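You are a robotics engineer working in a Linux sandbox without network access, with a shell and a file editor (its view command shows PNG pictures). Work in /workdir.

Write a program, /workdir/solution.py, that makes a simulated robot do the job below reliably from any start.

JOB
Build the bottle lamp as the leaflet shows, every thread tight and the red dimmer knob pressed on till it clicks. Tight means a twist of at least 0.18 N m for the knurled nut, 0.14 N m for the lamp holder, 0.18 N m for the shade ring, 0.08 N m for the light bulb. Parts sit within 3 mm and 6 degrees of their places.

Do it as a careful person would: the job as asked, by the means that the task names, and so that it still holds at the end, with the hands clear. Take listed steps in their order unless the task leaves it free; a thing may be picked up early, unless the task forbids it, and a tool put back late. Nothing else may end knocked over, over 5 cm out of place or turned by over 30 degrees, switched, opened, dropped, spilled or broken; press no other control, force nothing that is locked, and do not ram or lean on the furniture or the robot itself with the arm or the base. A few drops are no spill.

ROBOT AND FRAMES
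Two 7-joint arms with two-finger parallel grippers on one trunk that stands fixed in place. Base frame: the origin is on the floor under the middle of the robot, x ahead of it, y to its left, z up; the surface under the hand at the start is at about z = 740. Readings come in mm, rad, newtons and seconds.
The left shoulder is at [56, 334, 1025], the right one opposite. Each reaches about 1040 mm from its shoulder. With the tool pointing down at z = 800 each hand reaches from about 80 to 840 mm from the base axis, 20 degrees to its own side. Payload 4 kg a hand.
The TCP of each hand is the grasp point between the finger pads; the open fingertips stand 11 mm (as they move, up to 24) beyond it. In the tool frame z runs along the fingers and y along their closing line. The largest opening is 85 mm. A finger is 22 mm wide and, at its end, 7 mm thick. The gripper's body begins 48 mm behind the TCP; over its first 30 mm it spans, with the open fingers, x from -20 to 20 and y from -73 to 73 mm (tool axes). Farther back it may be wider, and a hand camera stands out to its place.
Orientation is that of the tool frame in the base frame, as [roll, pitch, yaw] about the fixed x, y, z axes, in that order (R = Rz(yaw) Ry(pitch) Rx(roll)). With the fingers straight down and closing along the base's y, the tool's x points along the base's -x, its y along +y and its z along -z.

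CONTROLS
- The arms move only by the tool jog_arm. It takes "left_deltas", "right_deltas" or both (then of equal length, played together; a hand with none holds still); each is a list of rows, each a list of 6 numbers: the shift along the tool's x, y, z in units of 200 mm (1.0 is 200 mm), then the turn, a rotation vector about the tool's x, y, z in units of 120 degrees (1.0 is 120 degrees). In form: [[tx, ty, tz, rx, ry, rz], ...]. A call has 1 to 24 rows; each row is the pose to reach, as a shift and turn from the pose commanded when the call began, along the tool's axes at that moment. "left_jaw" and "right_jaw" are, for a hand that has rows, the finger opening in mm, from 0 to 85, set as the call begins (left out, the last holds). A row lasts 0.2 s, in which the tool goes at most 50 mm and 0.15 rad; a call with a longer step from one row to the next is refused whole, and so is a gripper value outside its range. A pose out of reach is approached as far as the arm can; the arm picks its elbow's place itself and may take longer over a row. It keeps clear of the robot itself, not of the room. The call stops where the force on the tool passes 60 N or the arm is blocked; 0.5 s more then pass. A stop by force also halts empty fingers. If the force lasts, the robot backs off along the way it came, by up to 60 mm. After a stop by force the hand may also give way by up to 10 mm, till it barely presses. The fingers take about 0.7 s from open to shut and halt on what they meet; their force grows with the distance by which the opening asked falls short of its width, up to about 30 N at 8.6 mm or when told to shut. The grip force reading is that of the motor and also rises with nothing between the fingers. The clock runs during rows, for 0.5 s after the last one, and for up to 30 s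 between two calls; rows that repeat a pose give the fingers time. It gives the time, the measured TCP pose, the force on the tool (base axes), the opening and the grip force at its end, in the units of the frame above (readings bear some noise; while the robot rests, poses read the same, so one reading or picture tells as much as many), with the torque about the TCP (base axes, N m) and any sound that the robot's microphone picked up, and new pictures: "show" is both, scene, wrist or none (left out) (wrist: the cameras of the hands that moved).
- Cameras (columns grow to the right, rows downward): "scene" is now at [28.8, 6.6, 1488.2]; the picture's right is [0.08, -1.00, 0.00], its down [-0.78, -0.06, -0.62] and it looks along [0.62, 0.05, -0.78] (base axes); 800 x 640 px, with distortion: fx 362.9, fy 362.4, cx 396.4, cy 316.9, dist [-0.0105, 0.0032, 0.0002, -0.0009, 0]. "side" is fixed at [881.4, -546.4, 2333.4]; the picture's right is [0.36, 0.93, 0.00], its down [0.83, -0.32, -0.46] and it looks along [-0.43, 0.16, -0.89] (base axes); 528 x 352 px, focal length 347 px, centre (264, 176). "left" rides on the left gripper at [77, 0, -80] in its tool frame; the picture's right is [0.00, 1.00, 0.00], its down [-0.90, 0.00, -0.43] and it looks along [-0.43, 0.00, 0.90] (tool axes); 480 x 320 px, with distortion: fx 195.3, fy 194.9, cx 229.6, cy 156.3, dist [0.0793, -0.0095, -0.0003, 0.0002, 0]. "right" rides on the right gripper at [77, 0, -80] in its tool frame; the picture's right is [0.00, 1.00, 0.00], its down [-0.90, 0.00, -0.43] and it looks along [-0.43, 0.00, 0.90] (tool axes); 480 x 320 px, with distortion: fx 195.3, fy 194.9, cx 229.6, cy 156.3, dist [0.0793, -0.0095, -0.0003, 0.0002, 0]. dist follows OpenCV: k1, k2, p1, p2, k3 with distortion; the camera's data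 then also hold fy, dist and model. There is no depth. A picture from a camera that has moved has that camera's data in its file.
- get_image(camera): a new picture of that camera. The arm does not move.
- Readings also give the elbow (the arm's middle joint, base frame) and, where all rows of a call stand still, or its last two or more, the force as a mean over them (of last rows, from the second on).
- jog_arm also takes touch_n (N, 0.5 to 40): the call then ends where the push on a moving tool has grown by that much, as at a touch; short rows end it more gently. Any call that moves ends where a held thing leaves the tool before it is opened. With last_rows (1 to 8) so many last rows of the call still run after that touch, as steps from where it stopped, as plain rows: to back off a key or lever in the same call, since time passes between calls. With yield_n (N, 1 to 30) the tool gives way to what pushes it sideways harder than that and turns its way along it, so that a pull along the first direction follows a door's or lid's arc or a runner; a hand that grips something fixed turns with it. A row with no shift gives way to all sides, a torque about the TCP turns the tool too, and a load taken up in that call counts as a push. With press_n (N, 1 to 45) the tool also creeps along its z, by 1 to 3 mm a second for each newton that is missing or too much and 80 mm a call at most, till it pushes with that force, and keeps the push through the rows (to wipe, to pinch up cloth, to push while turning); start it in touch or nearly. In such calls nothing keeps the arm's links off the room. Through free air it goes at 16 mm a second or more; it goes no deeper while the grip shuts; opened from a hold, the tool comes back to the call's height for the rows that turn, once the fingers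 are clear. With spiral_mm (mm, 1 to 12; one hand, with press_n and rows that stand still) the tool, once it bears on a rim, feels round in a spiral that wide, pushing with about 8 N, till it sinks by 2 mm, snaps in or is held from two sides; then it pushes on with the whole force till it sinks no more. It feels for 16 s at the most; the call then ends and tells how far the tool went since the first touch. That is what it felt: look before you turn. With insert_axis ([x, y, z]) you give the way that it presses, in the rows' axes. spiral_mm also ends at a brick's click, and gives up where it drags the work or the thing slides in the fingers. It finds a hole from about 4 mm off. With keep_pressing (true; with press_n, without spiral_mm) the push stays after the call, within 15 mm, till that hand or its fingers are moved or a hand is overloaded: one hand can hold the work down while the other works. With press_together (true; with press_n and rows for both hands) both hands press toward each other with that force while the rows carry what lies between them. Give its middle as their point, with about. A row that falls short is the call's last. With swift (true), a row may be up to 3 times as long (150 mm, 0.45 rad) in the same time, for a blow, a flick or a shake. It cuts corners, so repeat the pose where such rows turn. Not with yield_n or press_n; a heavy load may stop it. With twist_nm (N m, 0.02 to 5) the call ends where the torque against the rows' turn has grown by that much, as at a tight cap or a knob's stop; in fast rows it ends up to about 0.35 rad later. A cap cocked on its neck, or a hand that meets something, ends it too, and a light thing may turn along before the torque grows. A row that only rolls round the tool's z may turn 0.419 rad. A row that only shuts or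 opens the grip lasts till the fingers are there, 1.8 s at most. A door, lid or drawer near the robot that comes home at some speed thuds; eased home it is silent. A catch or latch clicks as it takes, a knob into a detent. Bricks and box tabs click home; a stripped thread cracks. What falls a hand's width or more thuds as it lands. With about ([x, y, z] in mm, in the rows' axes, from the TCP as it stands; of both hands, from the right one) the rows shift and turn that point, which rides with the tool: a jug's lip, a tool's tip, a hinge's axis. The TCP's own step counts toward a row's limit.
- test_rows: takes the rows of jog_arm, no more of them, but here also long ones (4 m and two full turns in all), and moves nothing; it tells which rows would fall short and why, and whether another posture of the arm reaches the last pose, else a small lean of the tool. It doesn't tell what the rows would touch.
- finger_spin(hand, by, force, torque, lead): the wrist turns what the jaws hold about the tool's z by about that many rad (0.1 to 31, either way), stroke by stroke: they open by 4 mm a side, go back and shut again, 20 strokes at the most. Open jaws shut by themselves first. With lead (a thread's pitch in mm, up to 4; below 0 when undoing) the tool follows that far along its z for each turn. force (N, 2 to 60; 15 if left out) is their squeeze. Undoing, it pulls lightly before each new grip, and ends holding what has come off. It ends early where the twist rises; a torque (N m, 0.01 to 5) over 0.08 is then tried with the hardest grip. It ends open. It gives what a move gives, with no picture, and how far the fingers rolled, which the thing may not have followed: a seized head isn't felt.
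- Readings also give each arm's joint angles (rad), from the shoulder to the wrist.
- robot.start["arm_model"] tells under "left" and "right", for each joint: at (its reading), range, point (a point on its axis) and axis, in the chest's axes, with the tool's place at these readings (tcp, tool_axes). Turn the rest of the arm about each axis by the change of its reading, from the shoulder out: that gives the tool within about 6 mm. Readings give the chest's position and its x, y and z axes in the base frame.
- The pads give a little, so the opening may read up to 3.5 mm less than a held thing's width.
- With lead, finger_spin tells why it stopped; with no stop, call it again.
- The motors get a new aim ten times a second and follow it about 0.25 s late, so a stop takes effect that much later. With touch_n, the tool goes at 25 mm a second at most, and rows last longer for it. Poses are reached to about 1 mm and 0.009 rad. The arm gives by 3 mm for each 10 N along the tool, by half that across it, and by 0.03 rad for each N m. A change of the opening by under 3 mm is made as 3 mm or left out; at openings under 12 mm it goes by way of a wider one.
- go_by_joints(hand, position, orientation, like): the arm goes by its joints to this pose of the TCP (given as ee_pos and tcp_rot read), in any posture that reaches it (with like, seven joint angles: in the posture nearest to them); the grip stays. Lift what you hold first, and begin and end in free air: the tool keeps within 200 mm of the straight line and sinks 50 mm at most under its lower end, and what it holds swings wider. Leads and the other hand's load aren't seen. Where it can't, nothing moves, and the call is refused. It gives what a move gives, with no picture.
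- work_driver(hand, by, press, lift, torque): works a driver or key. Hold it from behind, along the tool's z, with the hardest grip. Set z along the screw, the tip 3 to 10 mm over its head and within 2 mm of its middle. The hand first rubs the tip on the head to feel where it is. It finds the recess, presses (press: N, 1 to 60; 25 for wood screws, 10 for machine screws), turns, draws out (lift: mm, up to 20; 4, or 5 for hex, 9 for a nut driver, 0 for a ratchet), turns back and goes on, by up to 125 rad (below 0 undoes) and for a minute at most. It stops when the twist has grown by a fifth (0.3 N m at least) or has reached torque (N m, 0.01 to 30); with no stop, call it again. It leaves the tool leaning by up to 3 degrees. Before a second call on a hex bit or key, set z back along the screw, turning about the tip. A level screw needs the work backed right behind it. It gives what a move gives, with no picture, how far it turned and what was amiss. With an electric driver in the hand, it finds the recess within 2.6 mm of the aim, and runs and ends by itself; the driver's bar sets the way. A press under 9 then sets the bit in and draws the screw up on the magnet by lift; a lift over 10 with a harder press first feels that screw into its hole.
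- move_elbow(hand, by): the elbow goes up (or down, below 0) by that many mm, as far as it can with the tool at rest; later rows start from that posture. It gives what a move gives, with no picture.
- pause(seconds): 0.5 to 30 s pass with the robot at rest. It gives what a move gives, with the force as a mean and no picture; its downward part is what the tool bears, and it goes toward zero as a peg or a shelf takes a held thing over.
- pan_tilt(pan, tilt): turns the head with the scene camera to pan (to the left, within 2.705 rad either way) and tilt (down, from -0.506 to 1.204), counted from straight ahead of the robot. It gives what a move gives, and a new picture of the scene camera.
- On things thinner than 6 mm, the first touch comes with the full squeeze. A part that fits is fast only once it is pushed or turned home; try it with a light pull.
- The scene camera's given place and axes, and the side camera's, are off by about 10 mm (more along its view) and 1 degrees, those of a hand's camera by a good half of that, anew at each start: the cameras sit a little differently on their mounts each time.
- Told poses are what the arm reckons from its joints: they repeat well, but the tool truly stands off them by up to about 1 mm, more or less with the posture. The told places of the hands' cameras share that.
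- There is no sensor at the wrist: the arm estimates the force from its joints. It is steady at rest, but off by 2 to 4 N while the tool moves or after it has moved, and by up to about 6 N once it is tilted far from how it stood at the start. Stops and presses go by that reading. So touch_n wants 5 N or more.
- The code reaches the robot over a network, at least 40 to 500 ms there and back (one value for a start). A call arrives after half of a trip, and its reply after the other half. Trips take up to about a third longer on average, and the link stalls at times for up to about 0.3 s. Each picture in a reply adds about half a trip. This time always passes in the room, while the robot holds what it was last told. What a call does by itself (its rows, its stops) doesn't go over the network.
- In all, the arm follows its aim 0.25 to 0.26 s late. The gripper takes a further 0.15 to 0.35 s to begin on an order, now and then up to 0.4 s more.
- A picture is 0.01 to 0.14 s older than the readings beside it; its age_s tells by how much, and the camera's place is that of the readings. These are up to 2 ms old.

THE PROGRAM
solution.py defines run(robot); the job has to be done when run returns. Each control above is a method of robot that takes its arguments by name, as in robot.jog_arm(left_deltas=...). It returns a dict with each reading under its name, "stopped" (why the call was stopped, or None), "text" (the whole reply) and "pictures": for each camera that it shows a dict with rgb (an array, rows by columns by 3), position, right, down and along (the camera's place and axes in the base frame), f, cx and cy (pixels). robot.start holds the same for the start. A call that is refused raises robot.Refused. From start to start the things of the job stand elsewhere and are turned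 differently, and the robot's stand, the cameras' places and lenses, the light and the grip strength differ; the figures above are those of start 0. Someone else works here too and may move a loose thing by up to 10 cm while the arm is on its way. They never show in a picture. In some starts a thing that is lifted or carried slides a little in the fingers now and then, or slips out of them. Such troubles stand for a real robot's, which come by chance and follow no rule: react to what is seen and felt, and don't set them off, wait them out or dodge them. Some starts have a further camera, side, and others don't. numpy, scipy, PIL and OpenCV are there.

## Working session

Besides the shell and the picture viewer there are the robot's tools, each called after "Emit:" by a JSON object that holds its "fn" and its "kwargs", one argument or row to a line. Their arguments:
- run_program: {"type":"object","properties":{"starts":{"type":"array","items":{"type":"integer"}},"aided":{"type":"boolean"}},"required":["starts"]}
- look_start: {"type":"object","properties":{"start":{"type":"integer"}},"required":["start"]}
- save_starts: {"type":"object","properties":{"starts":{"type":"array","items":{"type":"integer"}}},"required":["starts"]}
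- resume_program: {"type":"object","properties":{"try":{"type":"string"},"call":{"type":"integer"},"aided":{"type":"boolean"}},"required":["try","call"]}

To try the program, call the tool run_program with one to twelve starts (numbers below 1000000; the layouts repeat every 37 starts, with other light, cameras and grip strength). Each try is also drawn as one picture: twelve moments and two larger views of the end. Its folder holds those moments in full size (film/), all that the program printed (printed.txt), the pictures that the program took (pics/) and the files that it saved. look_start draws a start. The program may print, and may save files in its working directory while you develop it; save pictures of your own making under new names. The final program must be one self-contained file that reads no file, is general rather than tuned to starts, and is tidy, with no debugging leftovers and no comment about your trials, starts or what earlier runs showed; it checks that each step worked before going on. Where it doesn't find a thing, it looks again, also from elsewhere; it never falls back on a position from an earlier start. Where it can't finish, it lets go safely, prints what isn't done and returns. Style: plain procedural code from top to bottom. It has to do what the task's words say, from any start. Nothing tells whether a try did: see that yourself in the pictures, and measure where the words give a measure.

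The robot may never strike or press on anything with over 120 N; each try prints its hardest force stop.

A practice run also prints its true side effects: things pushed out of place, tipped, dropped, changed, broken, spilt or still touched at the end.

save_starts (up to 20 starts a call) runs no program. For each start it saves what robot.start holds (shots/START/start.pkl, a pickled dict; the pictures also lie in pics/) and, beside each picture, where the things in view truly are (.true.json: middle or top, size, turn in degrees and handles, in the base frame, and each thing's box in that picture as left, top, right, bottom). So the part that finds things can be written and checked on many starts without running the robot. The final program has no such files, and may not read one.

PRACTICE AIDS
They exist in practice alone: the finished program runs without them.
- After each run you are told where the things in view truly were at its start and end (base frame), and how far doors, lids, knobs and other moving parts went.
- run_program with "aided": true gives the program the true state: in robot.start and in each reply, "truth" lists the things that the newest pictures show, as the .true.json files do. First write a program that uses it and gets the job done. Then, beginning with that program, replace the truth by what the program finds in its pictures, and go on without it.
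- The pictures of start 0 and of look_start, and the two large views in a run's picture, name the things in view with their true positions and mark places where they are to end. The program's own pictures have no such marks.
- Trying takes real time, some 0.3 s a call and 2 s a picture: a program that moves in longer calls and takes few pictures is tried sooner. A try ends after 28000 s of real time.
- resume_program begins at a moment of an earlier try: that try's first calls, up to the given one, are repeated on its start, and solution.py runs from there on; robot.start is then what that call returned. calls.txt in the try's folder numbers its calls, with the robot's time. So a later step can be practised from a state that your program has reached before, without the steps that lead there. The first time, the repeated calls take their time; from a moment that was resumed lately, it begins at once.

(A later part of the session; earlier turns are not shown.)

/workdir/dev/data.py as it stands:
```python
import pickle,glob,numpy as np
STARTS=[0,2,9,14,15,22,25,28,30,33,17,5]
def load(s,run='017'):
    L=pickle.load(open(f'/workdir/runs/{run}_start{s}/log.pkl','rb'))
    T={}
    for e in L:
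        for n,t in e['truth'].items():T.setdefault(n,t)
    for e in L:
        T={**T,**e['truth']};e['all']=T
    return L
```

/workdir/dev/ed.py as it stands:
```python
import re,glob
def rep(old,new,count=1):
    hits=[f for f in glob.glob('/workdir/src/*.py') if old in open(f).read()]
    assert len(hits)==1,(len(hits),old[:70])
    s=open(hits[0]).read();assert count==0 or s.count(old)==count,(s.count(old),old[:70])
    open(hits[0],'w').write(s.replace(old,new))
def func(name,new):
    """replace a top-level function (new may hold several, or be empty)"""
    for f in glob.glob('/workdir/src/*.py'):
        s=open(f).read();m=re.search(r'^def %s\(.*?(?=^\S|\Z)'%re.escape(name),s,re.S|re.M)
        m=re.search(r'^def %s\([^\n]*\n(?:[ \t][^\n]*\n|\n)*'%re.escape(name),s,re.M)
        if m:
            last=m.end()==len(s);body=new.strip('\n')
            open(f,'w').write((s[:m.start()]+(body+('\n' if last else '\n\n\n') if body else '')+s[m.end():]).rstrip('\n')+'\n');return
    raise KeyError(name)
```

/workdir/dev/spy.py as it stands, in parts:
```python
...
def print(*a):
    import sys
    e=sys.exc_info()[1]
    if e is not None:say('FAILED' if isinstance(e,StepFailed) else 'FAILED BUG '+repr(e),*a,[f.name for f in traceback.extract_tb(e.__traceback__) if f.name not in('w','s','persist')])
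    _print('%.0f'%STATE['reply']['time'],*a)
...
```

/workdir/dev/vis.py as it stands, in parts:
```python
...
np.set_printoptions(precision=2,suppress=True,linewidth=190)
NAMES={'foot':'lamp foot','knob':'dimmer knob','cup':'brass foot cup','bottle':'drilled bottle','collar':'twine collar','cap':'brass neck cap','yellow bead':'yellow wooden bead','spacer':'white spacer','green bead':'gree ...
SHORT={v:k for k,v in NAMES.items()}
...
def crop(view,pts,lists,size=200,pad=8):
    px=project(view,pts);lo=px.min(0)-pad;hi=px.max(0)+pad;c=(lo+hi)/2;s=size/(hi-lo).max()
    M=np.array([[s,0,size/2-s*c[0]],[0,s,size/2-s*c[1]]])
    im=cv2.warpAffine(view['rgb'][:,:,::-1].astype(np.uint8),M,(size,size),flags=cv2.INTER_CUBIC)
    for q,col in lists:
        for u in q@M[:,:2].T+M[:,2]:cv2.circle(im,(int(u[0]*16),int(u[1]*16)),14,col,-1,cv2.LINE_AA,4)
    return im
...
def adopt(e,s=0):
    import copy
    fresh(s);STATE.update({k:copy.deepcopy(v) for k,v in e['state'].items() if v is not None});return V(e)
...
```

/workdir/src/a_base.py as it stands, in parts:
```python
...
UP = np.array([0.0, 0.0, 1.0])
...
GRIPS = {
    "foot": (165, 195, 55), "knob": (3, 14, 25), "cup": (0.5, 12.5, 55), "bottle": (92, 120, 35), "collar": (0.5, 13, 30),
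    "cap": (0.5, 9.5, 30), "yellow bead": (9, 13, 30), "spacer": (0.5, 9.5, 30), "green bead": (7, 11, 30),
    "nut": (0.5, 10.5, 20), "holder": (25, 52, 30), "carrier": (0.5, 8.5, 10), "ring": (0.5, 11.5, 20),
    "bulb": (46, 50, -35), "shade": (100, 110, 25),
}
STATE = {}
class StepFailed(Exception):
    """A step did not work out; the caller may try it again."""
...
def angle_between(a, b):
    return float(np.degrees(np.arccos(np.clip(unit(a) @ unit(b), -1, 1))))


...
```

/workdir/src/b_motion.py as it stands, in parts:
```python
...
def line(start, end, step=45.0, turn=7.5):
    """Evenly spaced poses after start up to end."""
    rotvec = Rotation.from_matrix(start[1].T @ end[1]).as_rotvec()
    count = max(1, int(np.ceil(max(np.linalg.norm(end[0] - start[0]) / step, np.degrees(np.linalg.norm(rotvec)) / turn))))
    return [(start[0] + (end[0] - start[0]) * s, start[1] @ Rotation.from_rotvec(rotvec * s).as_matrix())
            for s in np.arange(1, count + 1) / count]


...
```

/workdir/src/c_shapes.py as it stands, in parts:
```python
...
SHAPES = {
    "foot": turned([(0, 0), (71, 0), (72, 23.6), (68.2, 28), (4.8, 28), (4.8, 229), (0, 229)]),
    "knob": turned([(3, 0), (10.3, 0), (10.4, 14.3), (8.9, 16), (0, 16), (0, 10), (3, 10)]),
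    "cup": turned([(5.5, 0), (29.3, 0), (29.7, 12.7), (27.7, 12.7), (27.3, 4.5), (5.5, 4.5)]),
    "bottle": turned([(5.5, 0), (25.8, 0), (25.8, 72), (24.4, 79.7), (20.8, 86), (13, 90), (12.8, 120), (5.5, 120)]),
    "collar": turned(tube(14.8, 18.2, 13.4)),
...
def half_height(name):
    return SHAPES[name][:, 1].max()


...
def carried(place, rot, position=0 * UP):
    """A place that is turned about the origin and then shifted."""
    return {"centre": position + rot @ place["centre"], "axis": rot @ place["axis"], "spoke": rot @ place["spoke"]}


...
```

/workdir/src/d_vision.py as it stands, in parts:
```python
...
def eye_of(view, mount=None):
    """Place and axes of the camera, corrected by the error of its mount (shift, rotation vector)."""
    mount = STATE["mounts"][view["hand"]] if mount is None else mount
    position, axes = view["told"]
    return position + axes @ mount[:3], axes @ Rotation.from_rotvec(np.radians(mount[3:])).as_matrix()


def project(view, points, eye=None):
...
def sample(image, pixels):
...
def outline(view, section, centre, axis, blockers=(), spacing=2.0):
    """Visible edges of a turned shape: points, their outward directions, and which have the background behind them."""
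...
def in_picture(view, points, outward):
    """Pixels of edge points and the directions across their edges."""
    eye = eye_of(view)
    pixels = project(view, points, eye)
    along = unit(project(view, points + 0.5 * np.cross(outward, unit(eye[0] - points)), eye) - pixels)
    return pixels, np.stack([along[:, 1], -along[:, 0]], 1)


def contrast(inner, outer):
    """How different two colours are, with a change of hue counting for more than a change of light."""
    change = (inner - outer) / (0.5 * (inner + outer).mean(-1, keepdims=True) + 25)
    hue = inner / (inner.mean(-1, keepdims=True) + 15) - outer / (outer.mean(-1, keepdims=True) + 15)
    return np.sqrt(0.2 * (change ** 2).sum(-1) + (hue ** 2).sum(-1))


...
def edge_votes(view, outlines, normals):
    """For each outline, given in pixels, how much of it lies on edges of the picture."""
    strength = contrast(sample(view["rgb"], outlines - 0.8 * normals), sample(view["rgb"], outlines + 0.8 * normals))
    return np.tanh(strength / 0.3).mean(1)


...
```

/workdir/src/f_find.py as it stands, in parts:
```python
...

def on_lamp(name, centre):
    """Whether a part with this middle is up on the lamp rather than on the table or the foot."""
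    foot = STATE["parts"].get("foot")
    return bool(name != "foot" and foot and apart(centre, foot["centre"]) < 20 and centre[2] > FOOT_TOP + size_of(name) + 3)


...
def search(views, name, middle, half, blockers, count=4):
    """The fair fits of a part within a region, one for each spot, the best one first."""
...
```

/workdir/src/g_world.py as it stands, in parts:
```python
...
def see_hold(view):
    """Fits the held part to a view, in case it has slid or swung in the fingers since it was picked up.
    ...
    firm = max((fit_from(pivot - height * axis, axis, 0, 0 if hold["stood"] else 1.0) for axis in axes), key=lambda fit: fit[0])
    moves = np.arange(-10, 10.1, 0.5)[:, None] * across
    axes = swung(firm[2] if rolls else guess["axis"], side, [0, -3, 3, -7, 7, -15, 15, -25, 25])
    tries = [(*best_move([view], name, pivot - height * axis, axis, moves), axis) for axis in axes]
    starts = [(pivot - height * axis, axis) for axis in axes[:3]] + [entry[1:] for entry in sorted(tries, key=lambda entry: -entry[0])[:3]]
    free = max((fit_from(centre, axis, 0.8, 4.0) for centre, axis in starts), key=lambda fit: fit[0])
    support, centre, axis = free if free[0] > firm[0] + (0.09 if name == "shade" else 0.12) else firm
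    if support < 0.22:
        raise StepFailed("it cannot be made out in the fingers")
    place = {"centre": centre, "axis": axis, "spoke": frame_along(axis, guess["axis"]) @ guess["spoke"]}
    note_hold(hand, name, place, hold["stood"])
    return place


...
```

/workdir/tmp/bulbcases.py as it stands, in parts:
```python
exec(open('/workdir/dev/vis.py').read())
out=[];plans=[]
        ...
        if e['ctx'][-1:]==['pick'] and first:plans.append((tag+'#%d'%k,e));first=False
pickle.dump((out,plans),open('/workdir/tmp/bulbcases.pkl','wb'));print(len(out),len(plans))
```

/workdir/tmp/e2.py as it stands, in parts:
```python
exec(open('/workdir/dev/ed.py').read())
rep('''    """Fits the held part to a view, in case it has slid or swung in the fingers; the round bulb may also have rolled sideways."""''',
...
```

View /workdir/tmp/o.png

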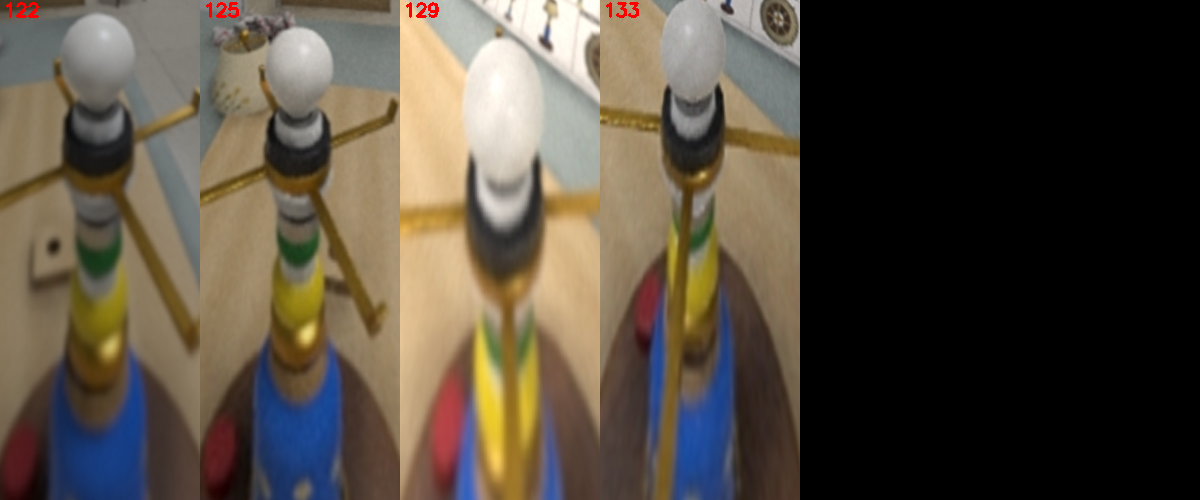

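```bash
cd /workdir && sed -n 25,110p src/c_shapes.py; ls runs/034_start135 runs/034_start125; tail -60 runs/034_start135/calls.txt | cut -c1-200 | head -5; cat runs/034_start135/printed.txt
```

```text
def tube(inner, outer, height, bottom=0.0):
    return [(inner, bottom), (outer, bottom), (outer, bottom + height), (inner, bottom + height)]


def bead(radius, height, end):
    bulge = np.linspace(-1, 1, 7)
    flank = zip(np.sqrt(radius ** 2 - (radius ** 2 - end ** 2) * bulge ** 2), (bulge + 1) * height / 2)
    return [(5.6, 0), *flank, (5.6, height)]


SHAPES = {
    "foot": turned([(0, 0), (71, 0), (72, 23.6), (68.2, 28), (4.8, 28), (4.8, 229), (0, 229)]),
    "knob": turned([(3, 0), (10.3, 0), (10.4, 14.3), (8.9, 16), (0, 16), (0, 10), (3, 10)]),
    "cup": turned([(5.5, 0), (29.3, 0), (29.7, 12.7), (27.7, 12.7), (27.3, 4.5), (5.5, 4.5)]),
    "bottle": turned([(5.5, 0), (25.8, 0), (25.8, 72), (24.4, 79.7), (20.8, 86), (13, 90), (12.8, 120), (5.5, 120)]),
    "collar": turned(tube(14.8, 18.2, 13.4)),
    "cap": turned([(14, 0), (16.8, 0), (16.8, 9.5), (10, 13), (5.4, 13), (5.4, 8), (14, 8)]),
    "yellow bead": turned(bead(16.05, 22, 11.5)),
    "spacer": turned(tube(5.5, 10.9, 10)),
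    "green bead": turned(bead(13.4, 18, 9.4)),
    "nut": turned(tube(5.1, 13.2, 11)),
    "holder": turned([(5.2, 0), (12, 0), (16.4, 4.7), (16.9, 18), (20.8, 18), (20.8, 22), (13.9, 22), (13.7, 52),
                      (6.6, 52), (6.6, 33), (0, 33), (0, 8), (5.2, 8)]),
    "carrier": turned(tube(14.7, 20.8, 8.8)),
    "ring": turned(tube(14.6, 20, 11.6)),
    "bulb": turned([(0, 0), (2.7, 0), (5.4, 2.5), (5.4, 19), (6.8, 19.5),
                    *[(21.15 * np.cos(angle), 47.85 + 21.15 * np.sin(angle)) for angle in np.radians(np.arange(-30, 80, 15))], (0, 69)]),
    "shade": turned([(68.8, 0), (69.8, 0), (44.7, 92), (43.7, 92)], [(0, 100), (9, 100), (9, 110.3), (3.8, 116), (0, 116)]),
}

# Ranges of redness, blueness, tint and lightness, all in logs of the board's colour.
MATERIALS = {
    "red": [(0.42, 9, -0.3, 0.7, -9, 9, -9, 9)],
    "blue": [(-9, -0.33, 0.55, 9, -9, 9, -9, 9)],
    "green": [(-9, -0.36, -9, 0.0, -9, 9, -9, 9)],
    "yellow": [(-0.09, 0.045, -9, -0.52, -9, 9, -9, 9)],
    "brass": [(0.04, 0.4, -9, -0.27, -9, 9, -9, 9), (-0.2, 0.1, -9, 0.1, -9, 9, 0.33, 9)],
    "white": [(-9, 9, 0.13, 0.38, -0.05, 0.07, -0.7, 9)],
    "black": [(-9, 9, 0.02, 0.4, -0.09, 0.08, -9, -0.42)],
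    "walnut": [(-9, 0.36, -0.25, 0.35, 0.075, 9, -9, -0.1)],
    "twine": [(0.03, 0.18, -0.33, -0.055, -9, 0.07, -9, -0.08)],
    "cream": [(-0.11, -0.03, 0.0, 0.14, -9, 9, -9, 9)],
}

# What each part is made of, and the tilts at which it can rest.
LOOKS = {
    "foot": ("walnut", (0,)), "shade": ("cream", (0, 75.5, 180)), "bottle": ("blue", (0, 90)),
    "cup": ("brass", (0, 180, 90)), "carrier": ("brass", (0, 180)), "bulb": ("white", (71, 0)),
    "holder": ("white", (103, 0, 180)), "knob": ("red", (0, 180, 90)), "green bead": ("green", (0, 90)),
    "yellow bead": ("yellow", (0, 90)), "cap": ("brass", (0, 180, 90)), "ring": ("black", (0, 90)),
    "nut": ("white", (0, 90)), "spacer": ("white", (0, 90)), "collar": ("twine", (0, 90)),
}
SYMMETRIC = ("collar", "yellow bead", "spacer", "green bead", "nut", "ring")
SPOKED = ("carrier", "shade")


def half_height(name):
    return SHAPES[name][:, 1].max()


def radius_of(name):
    return SHAPES[name][:, 0].max()


def size_of(name):
    return float(np.hypot(*SHAPES[name][:, :2].T).max())


def reach_along(name, axis, direction):
    """How far the part extends from its middle in a direction."""
    cosine = np.clip(axis @ direction, -1, 1)
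    return (SHAPES[name][:, :2] @ [np.sqrt(1 - cosine ** 2), cosine]).max()


def girth(section, heights):
    """The outer radius of a turned shape at these heights."""
    share = (np.asarray(heights, float)[..., None] - section[:, 1]) / np.where(section[:, 3] == 0, 1e-9, section[:, 3])
    return np.where((share >= 0) & (share <= 1), section[:, 0] + share * section[:, 2], 0).max(-1)


def grip_width(name):
    return 2 * float(girth(SHAPES[name], np.mean(GRIPS[name][:2]) - half_height(name)))


def slices(section, tolerance):
    """Stacked cylinders (radius, bottom, top) that enclose a turned shape within a tolerance."""
runs/034_start125:
calls.txt
film
film.png
pics
printed.txt
solution.py

runs/034_start135:
calls.txt
film
film.png
pics
printed.txt
solution.py
916 2327.1 s get_image
917 2330.3 s jog_arm
918 2333.1 s jog_arm
919 2334.8 s jog_arm
920 2335.1 s get_image
bulb: it does not sit right on the lamp
bulb: it is nowhere to be seen
bulb: it is nowhere to be seen
bulb: it is nowhere to be seen
bulb: it is nowhere to be seen
bulb: it is nowhere to be seen
bulb: it is nowhere to be seen
bulb: it is nowhere to be seen
Not done: bulb, shade
```

```bash
cd /workdir && export OMP_NUM_THREADS=1 OPENBLAS_NUM_THREADS=1; cat > tmp/bulbview.py <<'E'
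exec(open('/workdir/dev/vis.py').read())
cases,_=pickle.load(open('/workdir/tmp/bulbcases.pkl','rb'))
rows=[]
for tag,e in cases:
    v=adopt(e);h=STATE['held'][v['hand']]
    phi=np.degrees(np.arctan2(h['axis'][0],-h['axis'][2]))
    g=carried(h,v['tool'][1],v['tool'][0])
    c=g['centre'];pts=c+np.array([[x,y,z] for x in(-28,28) for y in(-28,28) for z in(-36,30)])
    im=crop(v,pts,[],150,0)
    cv2.putText(im,'%d %s t%d'%(round(phi),tag,e['all']['light bulb']['tilt']),(2,12),0,0.38,(0,0,255),1)
    rows.append((round(phi),len(rows),im))
rows.sort(key=lambda r:r[:2])
print(len(rows),[r[0] for r in rows])
ims=[r[2] for r in rows]
while len(ims)%10:ims.append(np.zeros_like(ims[0]))
cv2.imwrite('/workdir/tmp/o.png',np.vstack([np.hstack(ims[k:k+10]) for k in range(0,len(ims),10)]))
E
python3 tmp/bulbview.py
```

```text
52 [-70, -70, -70, -70, -70, -70, -70, -70, -70, -70, -70, -60, -50, -50, -50, -50, -50, -50, -40, -40, -40, -40, -40, -40, -40, -40, -40, -40, -30, -30, -30, -30, -30, -30, -30, -30, -30, 30, 30, 30, 30, 30, 40, 50, 50, 60, 70, 70, 70, 70, 80, 90]
```

View /workdir/tmp/o.png

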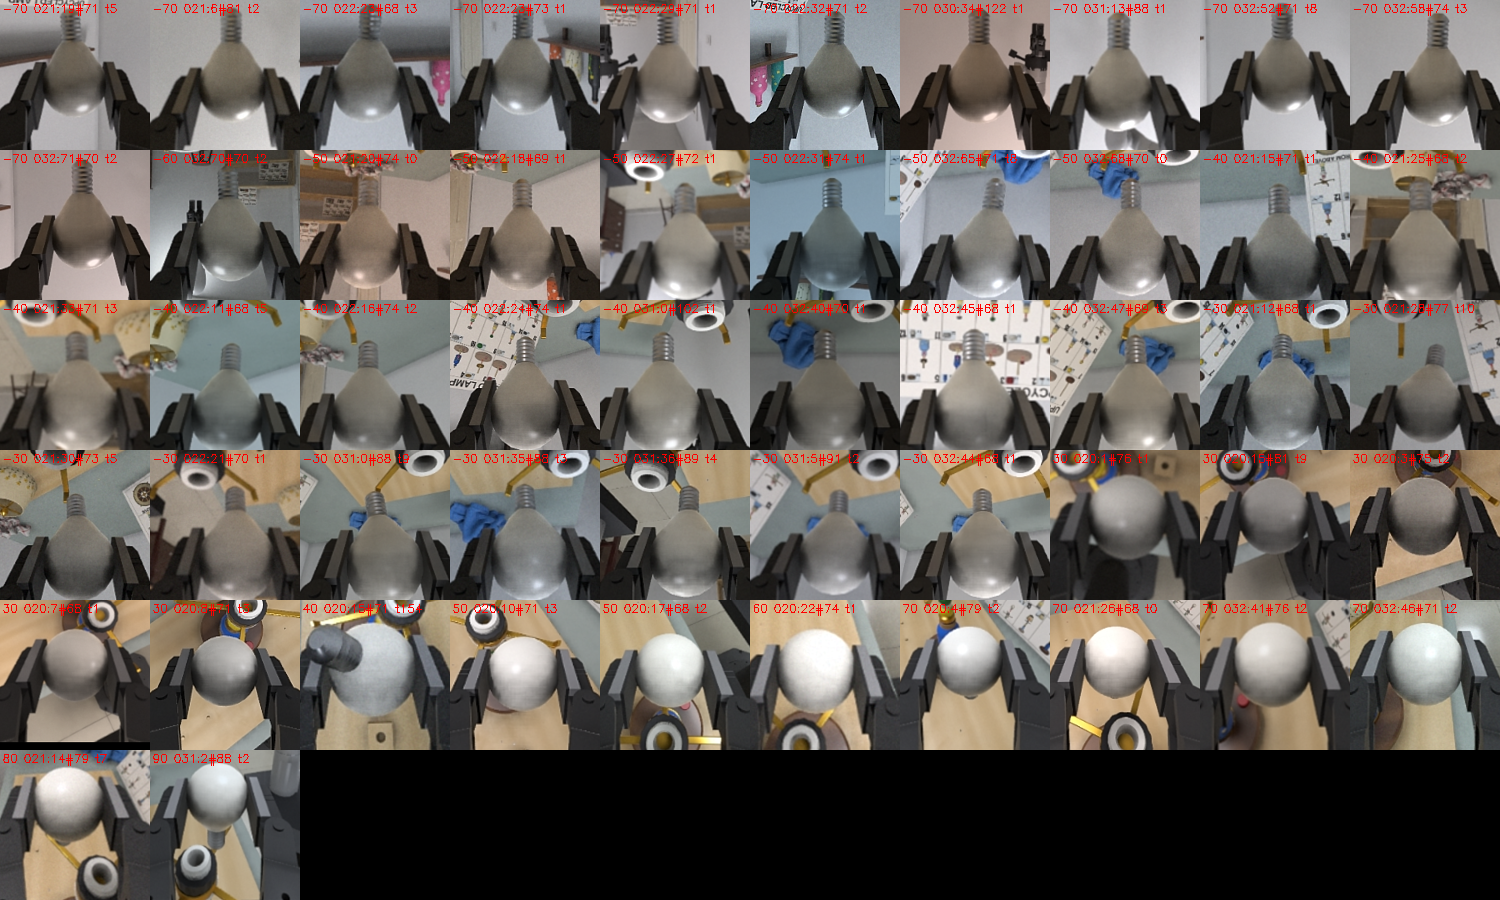

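```bash
cd /workdir && export OMP_NUM_THREADS=1 OPENBLAS_NUM_THREADS=1; cat > tmp/bulbswing.py <<'E'
exec(open('/workdir/dev/vis.py').read())
cases,_=pickle.load(open('/workdir/tmp/bulbcases.pkl','rb'))
out=np.mean(GRIPS['bulb'][:2])-half_height('bulb');rows=[]
import matplotlib
matplotlib.use('Agg')
import matplotlib.pyplot as plt
fig,axs=plt.subplots(6,7,figsize=(18,11));axs=axs.ravel();n=0
angles=np.arange(-30,31,1.0)
for tag,e in sorted(cases,key=lambda c:round(np.degrees(np.arctan2(c[1]['state']['held'][c[1]['cam']]['axis'][0],-c[1]['state']['held'][c[1]['cam']]['axis'][2])))):
    v=adopt(e);pose=lambda h:v['tool'];h=STATE['held'][v['hand']];h.setdefault('stood',False)
    phi=np.degrees(np.arctan2(h['axis'][0],-h['axis'][2]))
    if not -75<phi<-15:continue
    pl=see_hold(v);side=v['tool'][1][:,1];globe=pl['centre']+out*pl['axis']
    A=[];B=[];C=[]
    for a in angles:
        ax=Rotation.from_rotvec(np.radians(a)*side).apply(pl['axis'])
        p,o,_=outline(v,SHAPES['bulb'],globe-out*ax,ax,(),1.0)
        d=(globe-p)@ax
        neck=d>12;tip=d>44.5
        px,nm=in_picture(v,p,o)
        s=np.tanh(contrast(sample(v['rgb'],px-1.0*nm),sample(v['rgb'],px+1.0*nm))/0.2)
        A.append(s[neck].mean());B.append(s[tip].mean() if tip.any() else 0);C.append((s[d>28]-0.4).sum()/60)
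    axs[n].plot(angles,A,'b',angles,B,'r',angles,C,'g');axs[n].set_title('%d %s true %d fit %.0f'%(round(phi),tag,e['all']['light bulb']['tilt'],angle_between(pl['axis'],UP)),fontsize=9);axs[n].grid();n+=1
plt.tight_layout();plt.savefig('/workdir/tmp/o.png',dpi=85)
E
python3 tmp/bulbswing.py 2>&1 | tail -3
```

```text
  File "/workdir/tmp/bulbswing.py", line 4, in <module>
    import matplotlib
ModuleNotFoundError: No module named 'matplotlib'
```

```bash
cd /workdir && export OMP_NUM_THREADS=1 OPENBLAS_NUM_THREADS=1; cat > tmp/bulbswing.py <<'E'
exec(open('/workdir/dev/vis.py').read())
cases,_=pickle.load(open('/workdir/tmp/bulbcases.pkl','rb'))
out=np.mean(GRIPS['bulb'][:2])-half_height('bulb');ims=[]
angles=np.arange(-30,31,1.0)
for tag,e in sorted(cases,key=lambda c:round(np.degrees(np.arctan2(c[1]['state']['held'][c[1]['cam']]['axis'][0],-c[1]['state']['held'][c[1]['cam']]['axis'][2])))):
    v=adopt(e);pose=lambda h:v['tool'];h=STATE['held'][v['hand']];h.setdefault('stood',False)
    phi=np.degrees(np.arctan2(h['axis'][0],-h['axis'][2]))
    if not -65<phi<-15:continue
    pl=see_hold(v);side=v['tool'][1][:,1];globe=pl['centre']+out*pl['axis']
    A=[];B=[];C=[]
    for a in angles:
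        ax=Rotation.from_rotvec(np.radians(a)*side).apply(pl['axis'])
        p,o,_=outline(v,SHAPES['bulb'],globe-out*ax,ax,(),1.0)
        d=(globe-p)@ax
        neck=d>12;tip=d>44.5
        px,nm=in_picture(v,p,o)
        s=np.tanh(contrast(sample(v['rgb'],px-1.0*nm),sample(v['rgb'],px+1.0*nm))/0.2)
        A.append(s[neck].mean());B.append(s[tip].mean() if tip.any() else 0);C.append((s[d>28]-0.4).sum()/60)
    im=np.full((150,190,3),255,np.uint8)
    for x in(-20,-10,0,10,20):cv2.line(im,(95+3*x,0),(95+3*x,150),(200,200,200) if x else (90,90,90))
    for y,c in((A,(255,0,0)),(B,(0,0,255)),(C,(0,160,0))):cv2.polylines(im,[np.c_[95+3*angles,145-130*np.array(y)].astype(np.int32)],False,c,1,cv2.LINE_AA)
    cv2.putText(im,'%d %s t%d f%.0f'%(round(phi),tag,e['all']['light bulb']['tilt'],angle_between(pl['axis'],UP)),(2,11),0,0.38,(0,0,0),1)
    p,o,_=outline(v,SHAPES['bulb'],pl['centre'],pl['axis'],(),3.0);d=(globe-p)@pl['axis']
    ims.append(np.hstack([im,crop(v,p[d>22],[(project(v,p),(0,0,255))],150,10)]))
while len(ims)%4:ims.append(np.zeros_like(ims[0]))
cv2.imwrite('/workdir/tmp/o.png',np.vstack([np.hstack(ims[k:k+4]) for k in range(0,len(ims),4)]))
E
python3 tmp/bulbswing.py 2>&1 | tail -3
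```

```text
(no output)
```

View /workdir/tmp/o.png

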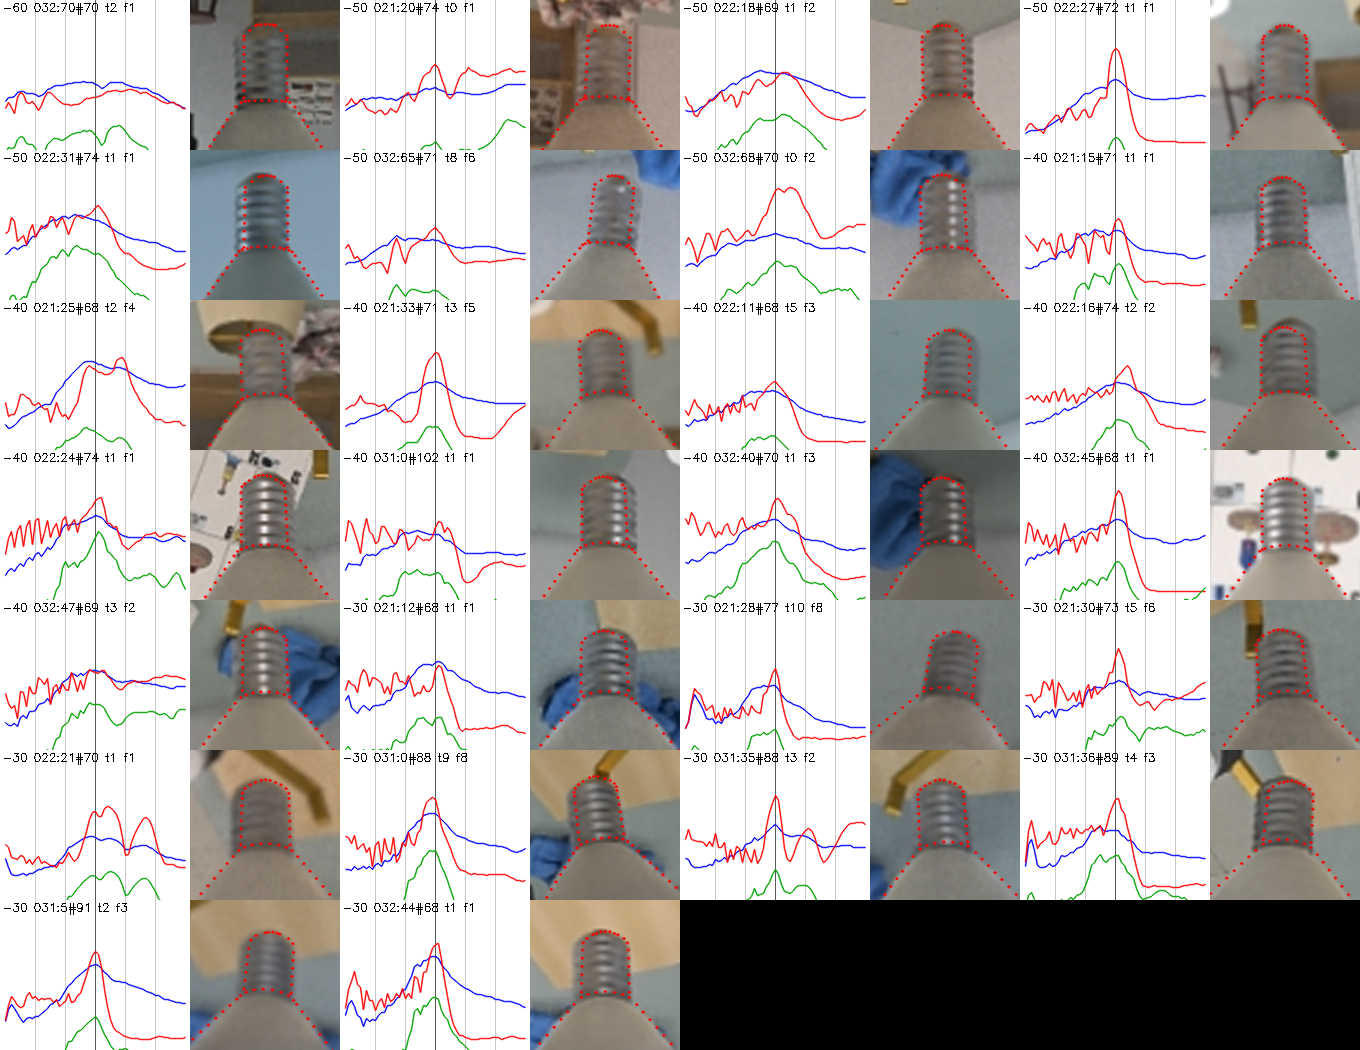

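```bash
cd /workdir && export OMP_NUM_THREADS=1 OPENBLAS_NUM_THREADS=1; cat > tmp/e1.py <<'E'
exec(open('/workdir/dev/ed.py').read())
rep('(2.7, 0), (5.4, 2.5), (5.4, 19), (6.8, 19.5),','(2.7, 0), (5.8, 2.8), (5.8, 19), (6.8, 19.5),')
rep('''def on_lamp(name, centre):''','''def lean_bulb(view, centre, axis):
    """Swings a held bulb between the pads to where the view best shows its neck and its tip; gives its middle and axis."""
    out, angles = np.mean(GRIPS["bulb"][:2]) - half_height("bulb"), np.arange(-30.0, 30.1)
    globe, axes = centre + out * axis, Rotation.from_rotvec(np.radians(angles)[:, None] * view["tool"][1][:, 1]).apply(axis)
    votes = -0.003 * np.abs(angles)
    for k, axis in enumerate(axes):
        points, outward, _ = outline(view, SHAPES["bulb"], globe - out * axis, axis, spacing=1.0)
        pixels, normals = in_picture(view, points, outward)
        for beyond, weight in ((12.0, 1.0), (44.5, 0.4)):
            part = (globe - points) @ axis > beyond
            votes[k] += weight * edge_votes(view, pixels[None, part], normals[part])[0] if part.any() else 0
    return globe - out * axes[votes.argmax()], axes[votes.argmax()]


def on_lamp(name, centre):''')
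rep('''        raise StepFailed("it cannot be made out in the fingers")
''','''        raise StepFailed("it cannot be made out in the fingers")
    if name == "bulb" and 45 < angle_between(eye_of(view)[0] - pivot, axis) < LIMIT:
        centre, axis = lean_bulb(view, centre, axis)
''')
E
python3 tmp/e1.py; cat > tmp/bulbtilt.py <<'E'
exec(open('/workdir/dev/vis.py').read())
LIMIT=200
cases,_=pickle.load(open('/workdir/tmp/bulbcases.pkl','rb'))
out=np.mean(GRIPS['bulb'][:2])-half_height('bulb');rows=[]
for tag,e in cases:
    v=adopt(e);pose=lambda h:v['tool'];h=STATE['held'][v['hand']]
    phi=np.degrees(np.arctan2(h['axis'][0],-h['axis'][2]))
    if not -75<phi<-15:continue
    g=carried(h,v['tool'][1],v['tool'][0]);va=angle_between(eye_of(v)[0]-g['centre']-out*g['axis'],g['axis'])
    res=[]
    for off in (0,-11,11,-22,22):
        v=adopt(e);h=STATE['held'][v['hand']];h.setdefault('stood',False)
        ax=Rotation.from_rotvec([0,np.radians(off),0]).apply(h['axis']);h['centre']=h['centre']+out*(h['axis']-ax);h['axis']=ax
        try:
            a=see_hold(v)['axis'];res.append('%3.0f/%3.0f'%(np.degrees(np.arcsin(a@np.cross(v['tool'][1][:,1],UP))),np.degrees(np.arcsin(a@v['tool'][1][:,1]))))
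        except StepFailed:res.append('      X')
    rows.append((round(phi),round(va),tag,e['all']['light bulb']['tilt'],'  '.join(res)))
for r in sorted(rows):print('%4d %3d %-11s true %2d | %s'%r)
E
time python3 tmp/bulbtilt.py
```

```text
 -70 106 031:13#88   true  1 |  17/ -1   -6/ -3   14/ -1  -22/ -4   19/  0
 -70 107 032:58#74   true  3 |  -2/ -1  -11/ -4   11/ -2  -26/ -0   22/ -2
 -70 109 032:71#70   true  2 |   2/  1  -22/ -0   12/  2  -23/ -1   15/  3
 -70 110 021:19#71   true  5 |   1/  3   -6/  2   11/  3   -7/  2   12/  2
 -70 110 022:29#71   true  1 |  -3/ -1   -4/ -2   11/ -1  -22/  1   13/ -0
 -70 110 022:32#71   true  2 |  -2/ -2   -9/  0   12/ -1  -25/ -4   18/ -1
 -70 111 021:6#81    true  2 |   0/  0   -0/ -0   11/  0  -23/ -0   20/  1
 -70 111 022:23#68   true  3 |   5/ -2   -8/ -2    9/ -3   -8/ -2   12/ -3
 -70 111 030:34#122  true  1 |  -2/  1   -6/  3   12/  1  -24/ -1   15/  1
 -70 112 022:23#73   true  1 |  -2/ -4   -6/ -4   11/ -2   -6/ -4   12/ -1
 -70 114 032:52#71   true  8 |   1/ -0  -12/ -1   12/  2   -6/  3   15/  2
 -60 102 032:70#70   true  2 |   6/  1  -15/ -0   13/  2  -24/  3   22/  2
 -50  87 022:27#72   true  1 |   0/  1  -13/ -2    7/  6  -14/ -3    7/  5
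 -50  90 032:68#70   true  0 |  -1/  7    1/ -2    7/  1   -1/  2    2/  0
 -50  91 032:65#71   true  8 |   1/ -8   -9/ -9   11/ -3   -9/ -9    1/ -7
 -50  92 022:18#69   true  1 |   5/ -1  -14/  2    7/ -1  -21/ -2    8/  0
 -50  92 022:31#74   true  1 |   1/  0   -7/ -0    6/  1  -20/ -1    6/  1
 -50  93 021:20#74   true  0 |  -1/ -1   -9/  3   22/ -4  -18/  5   22/ -1
 -40  76 021:33#71   true  3 |   1/  4    0/  5    1/  4   -1/  2    1/  3
 -40  76 022:11#68   true  5 |   1/ -4  -10/ -3    1/ -4  -12/ -2   -0/ -4
 -40  80 021:15#71   true  1 |  -5/  0  -11/  0    2/  1  -16/ -1   -1/ -3
 -40  80 032:40#70   true  1 |   1/  3   -2/  3    1/  2  -10/ -1    9/ 10
 -40  81 021:25#68   true  2 |   5/  2    2/ -1    5/  2   -3/  4    4/  2
 -40  81 022:16#74   true  2 |   1/ -1   -3/  1    6/ -1  -14/  0    2/  0
 -40  81 032:47#69   true  3 |   1/  1  -10/  1    2/  2  -40/ -7    0/  3
 -40  82 031:0#102   true  1 |   0/  1   -7/  1    2/ -1    1/  1    2/ -0
 -40  82 032:45#68   true  1 |   1/  0   -0/ -3    3/ -0  -18/  9    1/  0
 -40  85 022:24#74   true  1 |   2/  1  -10/  1    4/ -0  -10/  2   12/  4
 -30  66 021:28#77   true 10 |  -0/ -9   -9/ -7   -6/ -2  -22/ -0   22/  0
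 -30  67 031:5#91    true  2 |   1/ -2    1/ -2    1/ -2   -0/  0    2/ -2
 -30  70 031:36#89   true  4 |   1/ -3   -5/  1    4/ -1   -5/  0    3/ -2
 -30  71 021:30#73   true  5 |   2/  6    1/  6    2/  6   -1/  7   21/ 14
 -30  71 032:44#68   true  1 |   0/ -1    1/ -1    2/  0    1/ -1    2/  1
 -30  72 021:12#68   true  1 |   1/  1  -30/  5    2/ -1    1/ -1   -7/ -6
 -30  72 031:35#88   true  3 |   1/  2   -2/  7    2/  2    2/  2   17/ -1
 -30  73 031:0#88    true  9 |   3/  8    3/  9    3/  9  -36/  1    3/  9
 -30  74 022:21#70   true  1 |   0/  2   -1/  2    1/  2   -2/  3    1/  1
real	2m1.356s
user	2m0.009s
sys	0m0.328s
```

```bash
cd /workdir && cp src_bak7/* src/ && grep -n "^def " src/b_motion.py src/c_shapes.py | tr '\n' ';' | sed 's/src\/[a-z_]*.py://g' && python3 - <<'E'
import re
s=open('/workdir/src/b_motion.py').read()
for n in ('rest_pose','park','travel','route','reach_merit','usual_joints'):
    m=re.search(r'^def %s\([^\n]*\n(?:[ \t][^\n]*\n|\n)*'%n,s,re.M)
    if m:print(m.group(0))
E
```

```text
4:def call(control, **arguments):;20:def pose(hand):;26:def opening(hand):;30:def other_hand(hand):;34:def jog(hand, poses, jaw=None, **options):;51:def aim(hand):;56:def line(start, end, step=45.0, turn=7.5):;64:def play(hand, poses, jaw=None, **options):;75:def move(hand, position, rot=None, jaw=None, step=45.0, **options):;81:def shift(hand, by, **options):;85:def set_jaw(hand, width):;92:def arm_model(start, hand):;105:def forward(hand, joints):;116:def elbow_up(hand, positions, rots):;136:def reach_margin(hand, positions, rots):;150:def reach_merit(hand, stations, rots):;156:def usual_joints(hand, place):;162:def fingertip(width):;167:def hand_spheres(width):;182:def seen_from(thing, points):;187:def floor_height(points):;193:def corner_gap(a, b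):;198:def post_gaps(centres, radii, posts):;210:def floor_gaps(centres, radii):;216:def thing_gaps(centres, radii, posts):;226:def placed(spheres, positions, rots):;230:def hand_gaps(positions, rots, width, posts):;237:def forearm_gaps(hand, positions, rots, posts):;246:def clearance(hand, positions, rots, width, posts):;257:def stacked(poses):;261:def joint_line(hand, start, end):;272:def thin_out(start, poses):;287:def plan_path(hand, goal, width):;334:def raise_elbow(hand):;341:def off_pose(hand, position, rot):;347:def follow(hand, position, rot, jaw=None):;364:def rest_pose(hand):;368:def unwind(hand):;391:def park(hand):;404:def travel(hand, position, rot, jaw=None):;5:def turned(*loops):;21:def raised(section, by):;25:def tube(inner, outer, height, bottom=0.0):;29:def bead(radius, height, end):;81:def half_height(name):;85:def radius_of(name):;89:def size_of(name):;93:def reach_along(name, axis, direction):;99:def girth(section, heights):;105:def grip_width(name):;109:def slices(section, tolerance):;121:def spoke_points(name, place, radii):;128:def upright(centre, turn=45.0):;133:def lying(centre, axis):;137:def carried(place, rot, position=0 * UP):;142:def posts_of(name, place, tolerance=2.2):;159:def spheres_of(name, place):;def rest_pose(hand):
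    return np.array([370.0, 500.0 if hand == "left" else -500.0, 1060.0]), tool_rot(0.0)



def park(hand):
    """Takes a hand out to its side, where it is not in the other one's way; an arm that is stuck goes by the joints, high up."""
    position, rot = rest_pose(hand)
    if not follow(hand, position, rot):
        follow(hand, position, pose(hand)[1])
    if apart(pose(hand)[0], position) > 150:
        safe = max(post[4] for post in obstacles()) + 120
        follow(hand, np.r_[pose(hand)[0][:2], safe + 30], pose(hand)[1])
        if pose(hand)[0][2] < safe:
            raise StepFailed("the %s arm is stuck" % hand)
    unwind(hand)



def travel(hand, position, rot, jaw=None):
    """Takes the hand to a pose, by way of its resting place if the arm's posture does not get there."""
    if not STATE["parked"][other_hand(hand)]:
        park(other_hand(hand))
    for _ in range(2):
        STATE["parked"][hand] = False
        if follow(hand, position, rot, jaw):
            return
        park(hand)
    raise StepFailed("the %s hand does not get to its pose" % hand)

def reach_merit(hand, stations, rots):
    """For each orientation, how easily the arm serves all its stations: up to 10, or -inf."""
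    margin = np.min([reach_margin(hand, positions, rots) for positions in stations], axis=0)
    return np.where(margin > 0, 40 * np.minimum(margin, 0.25), -np.inf)



def usual_joints(hand, place):
    return elbow_up(hand, place[0][None], place[1][None])[2][0]
```

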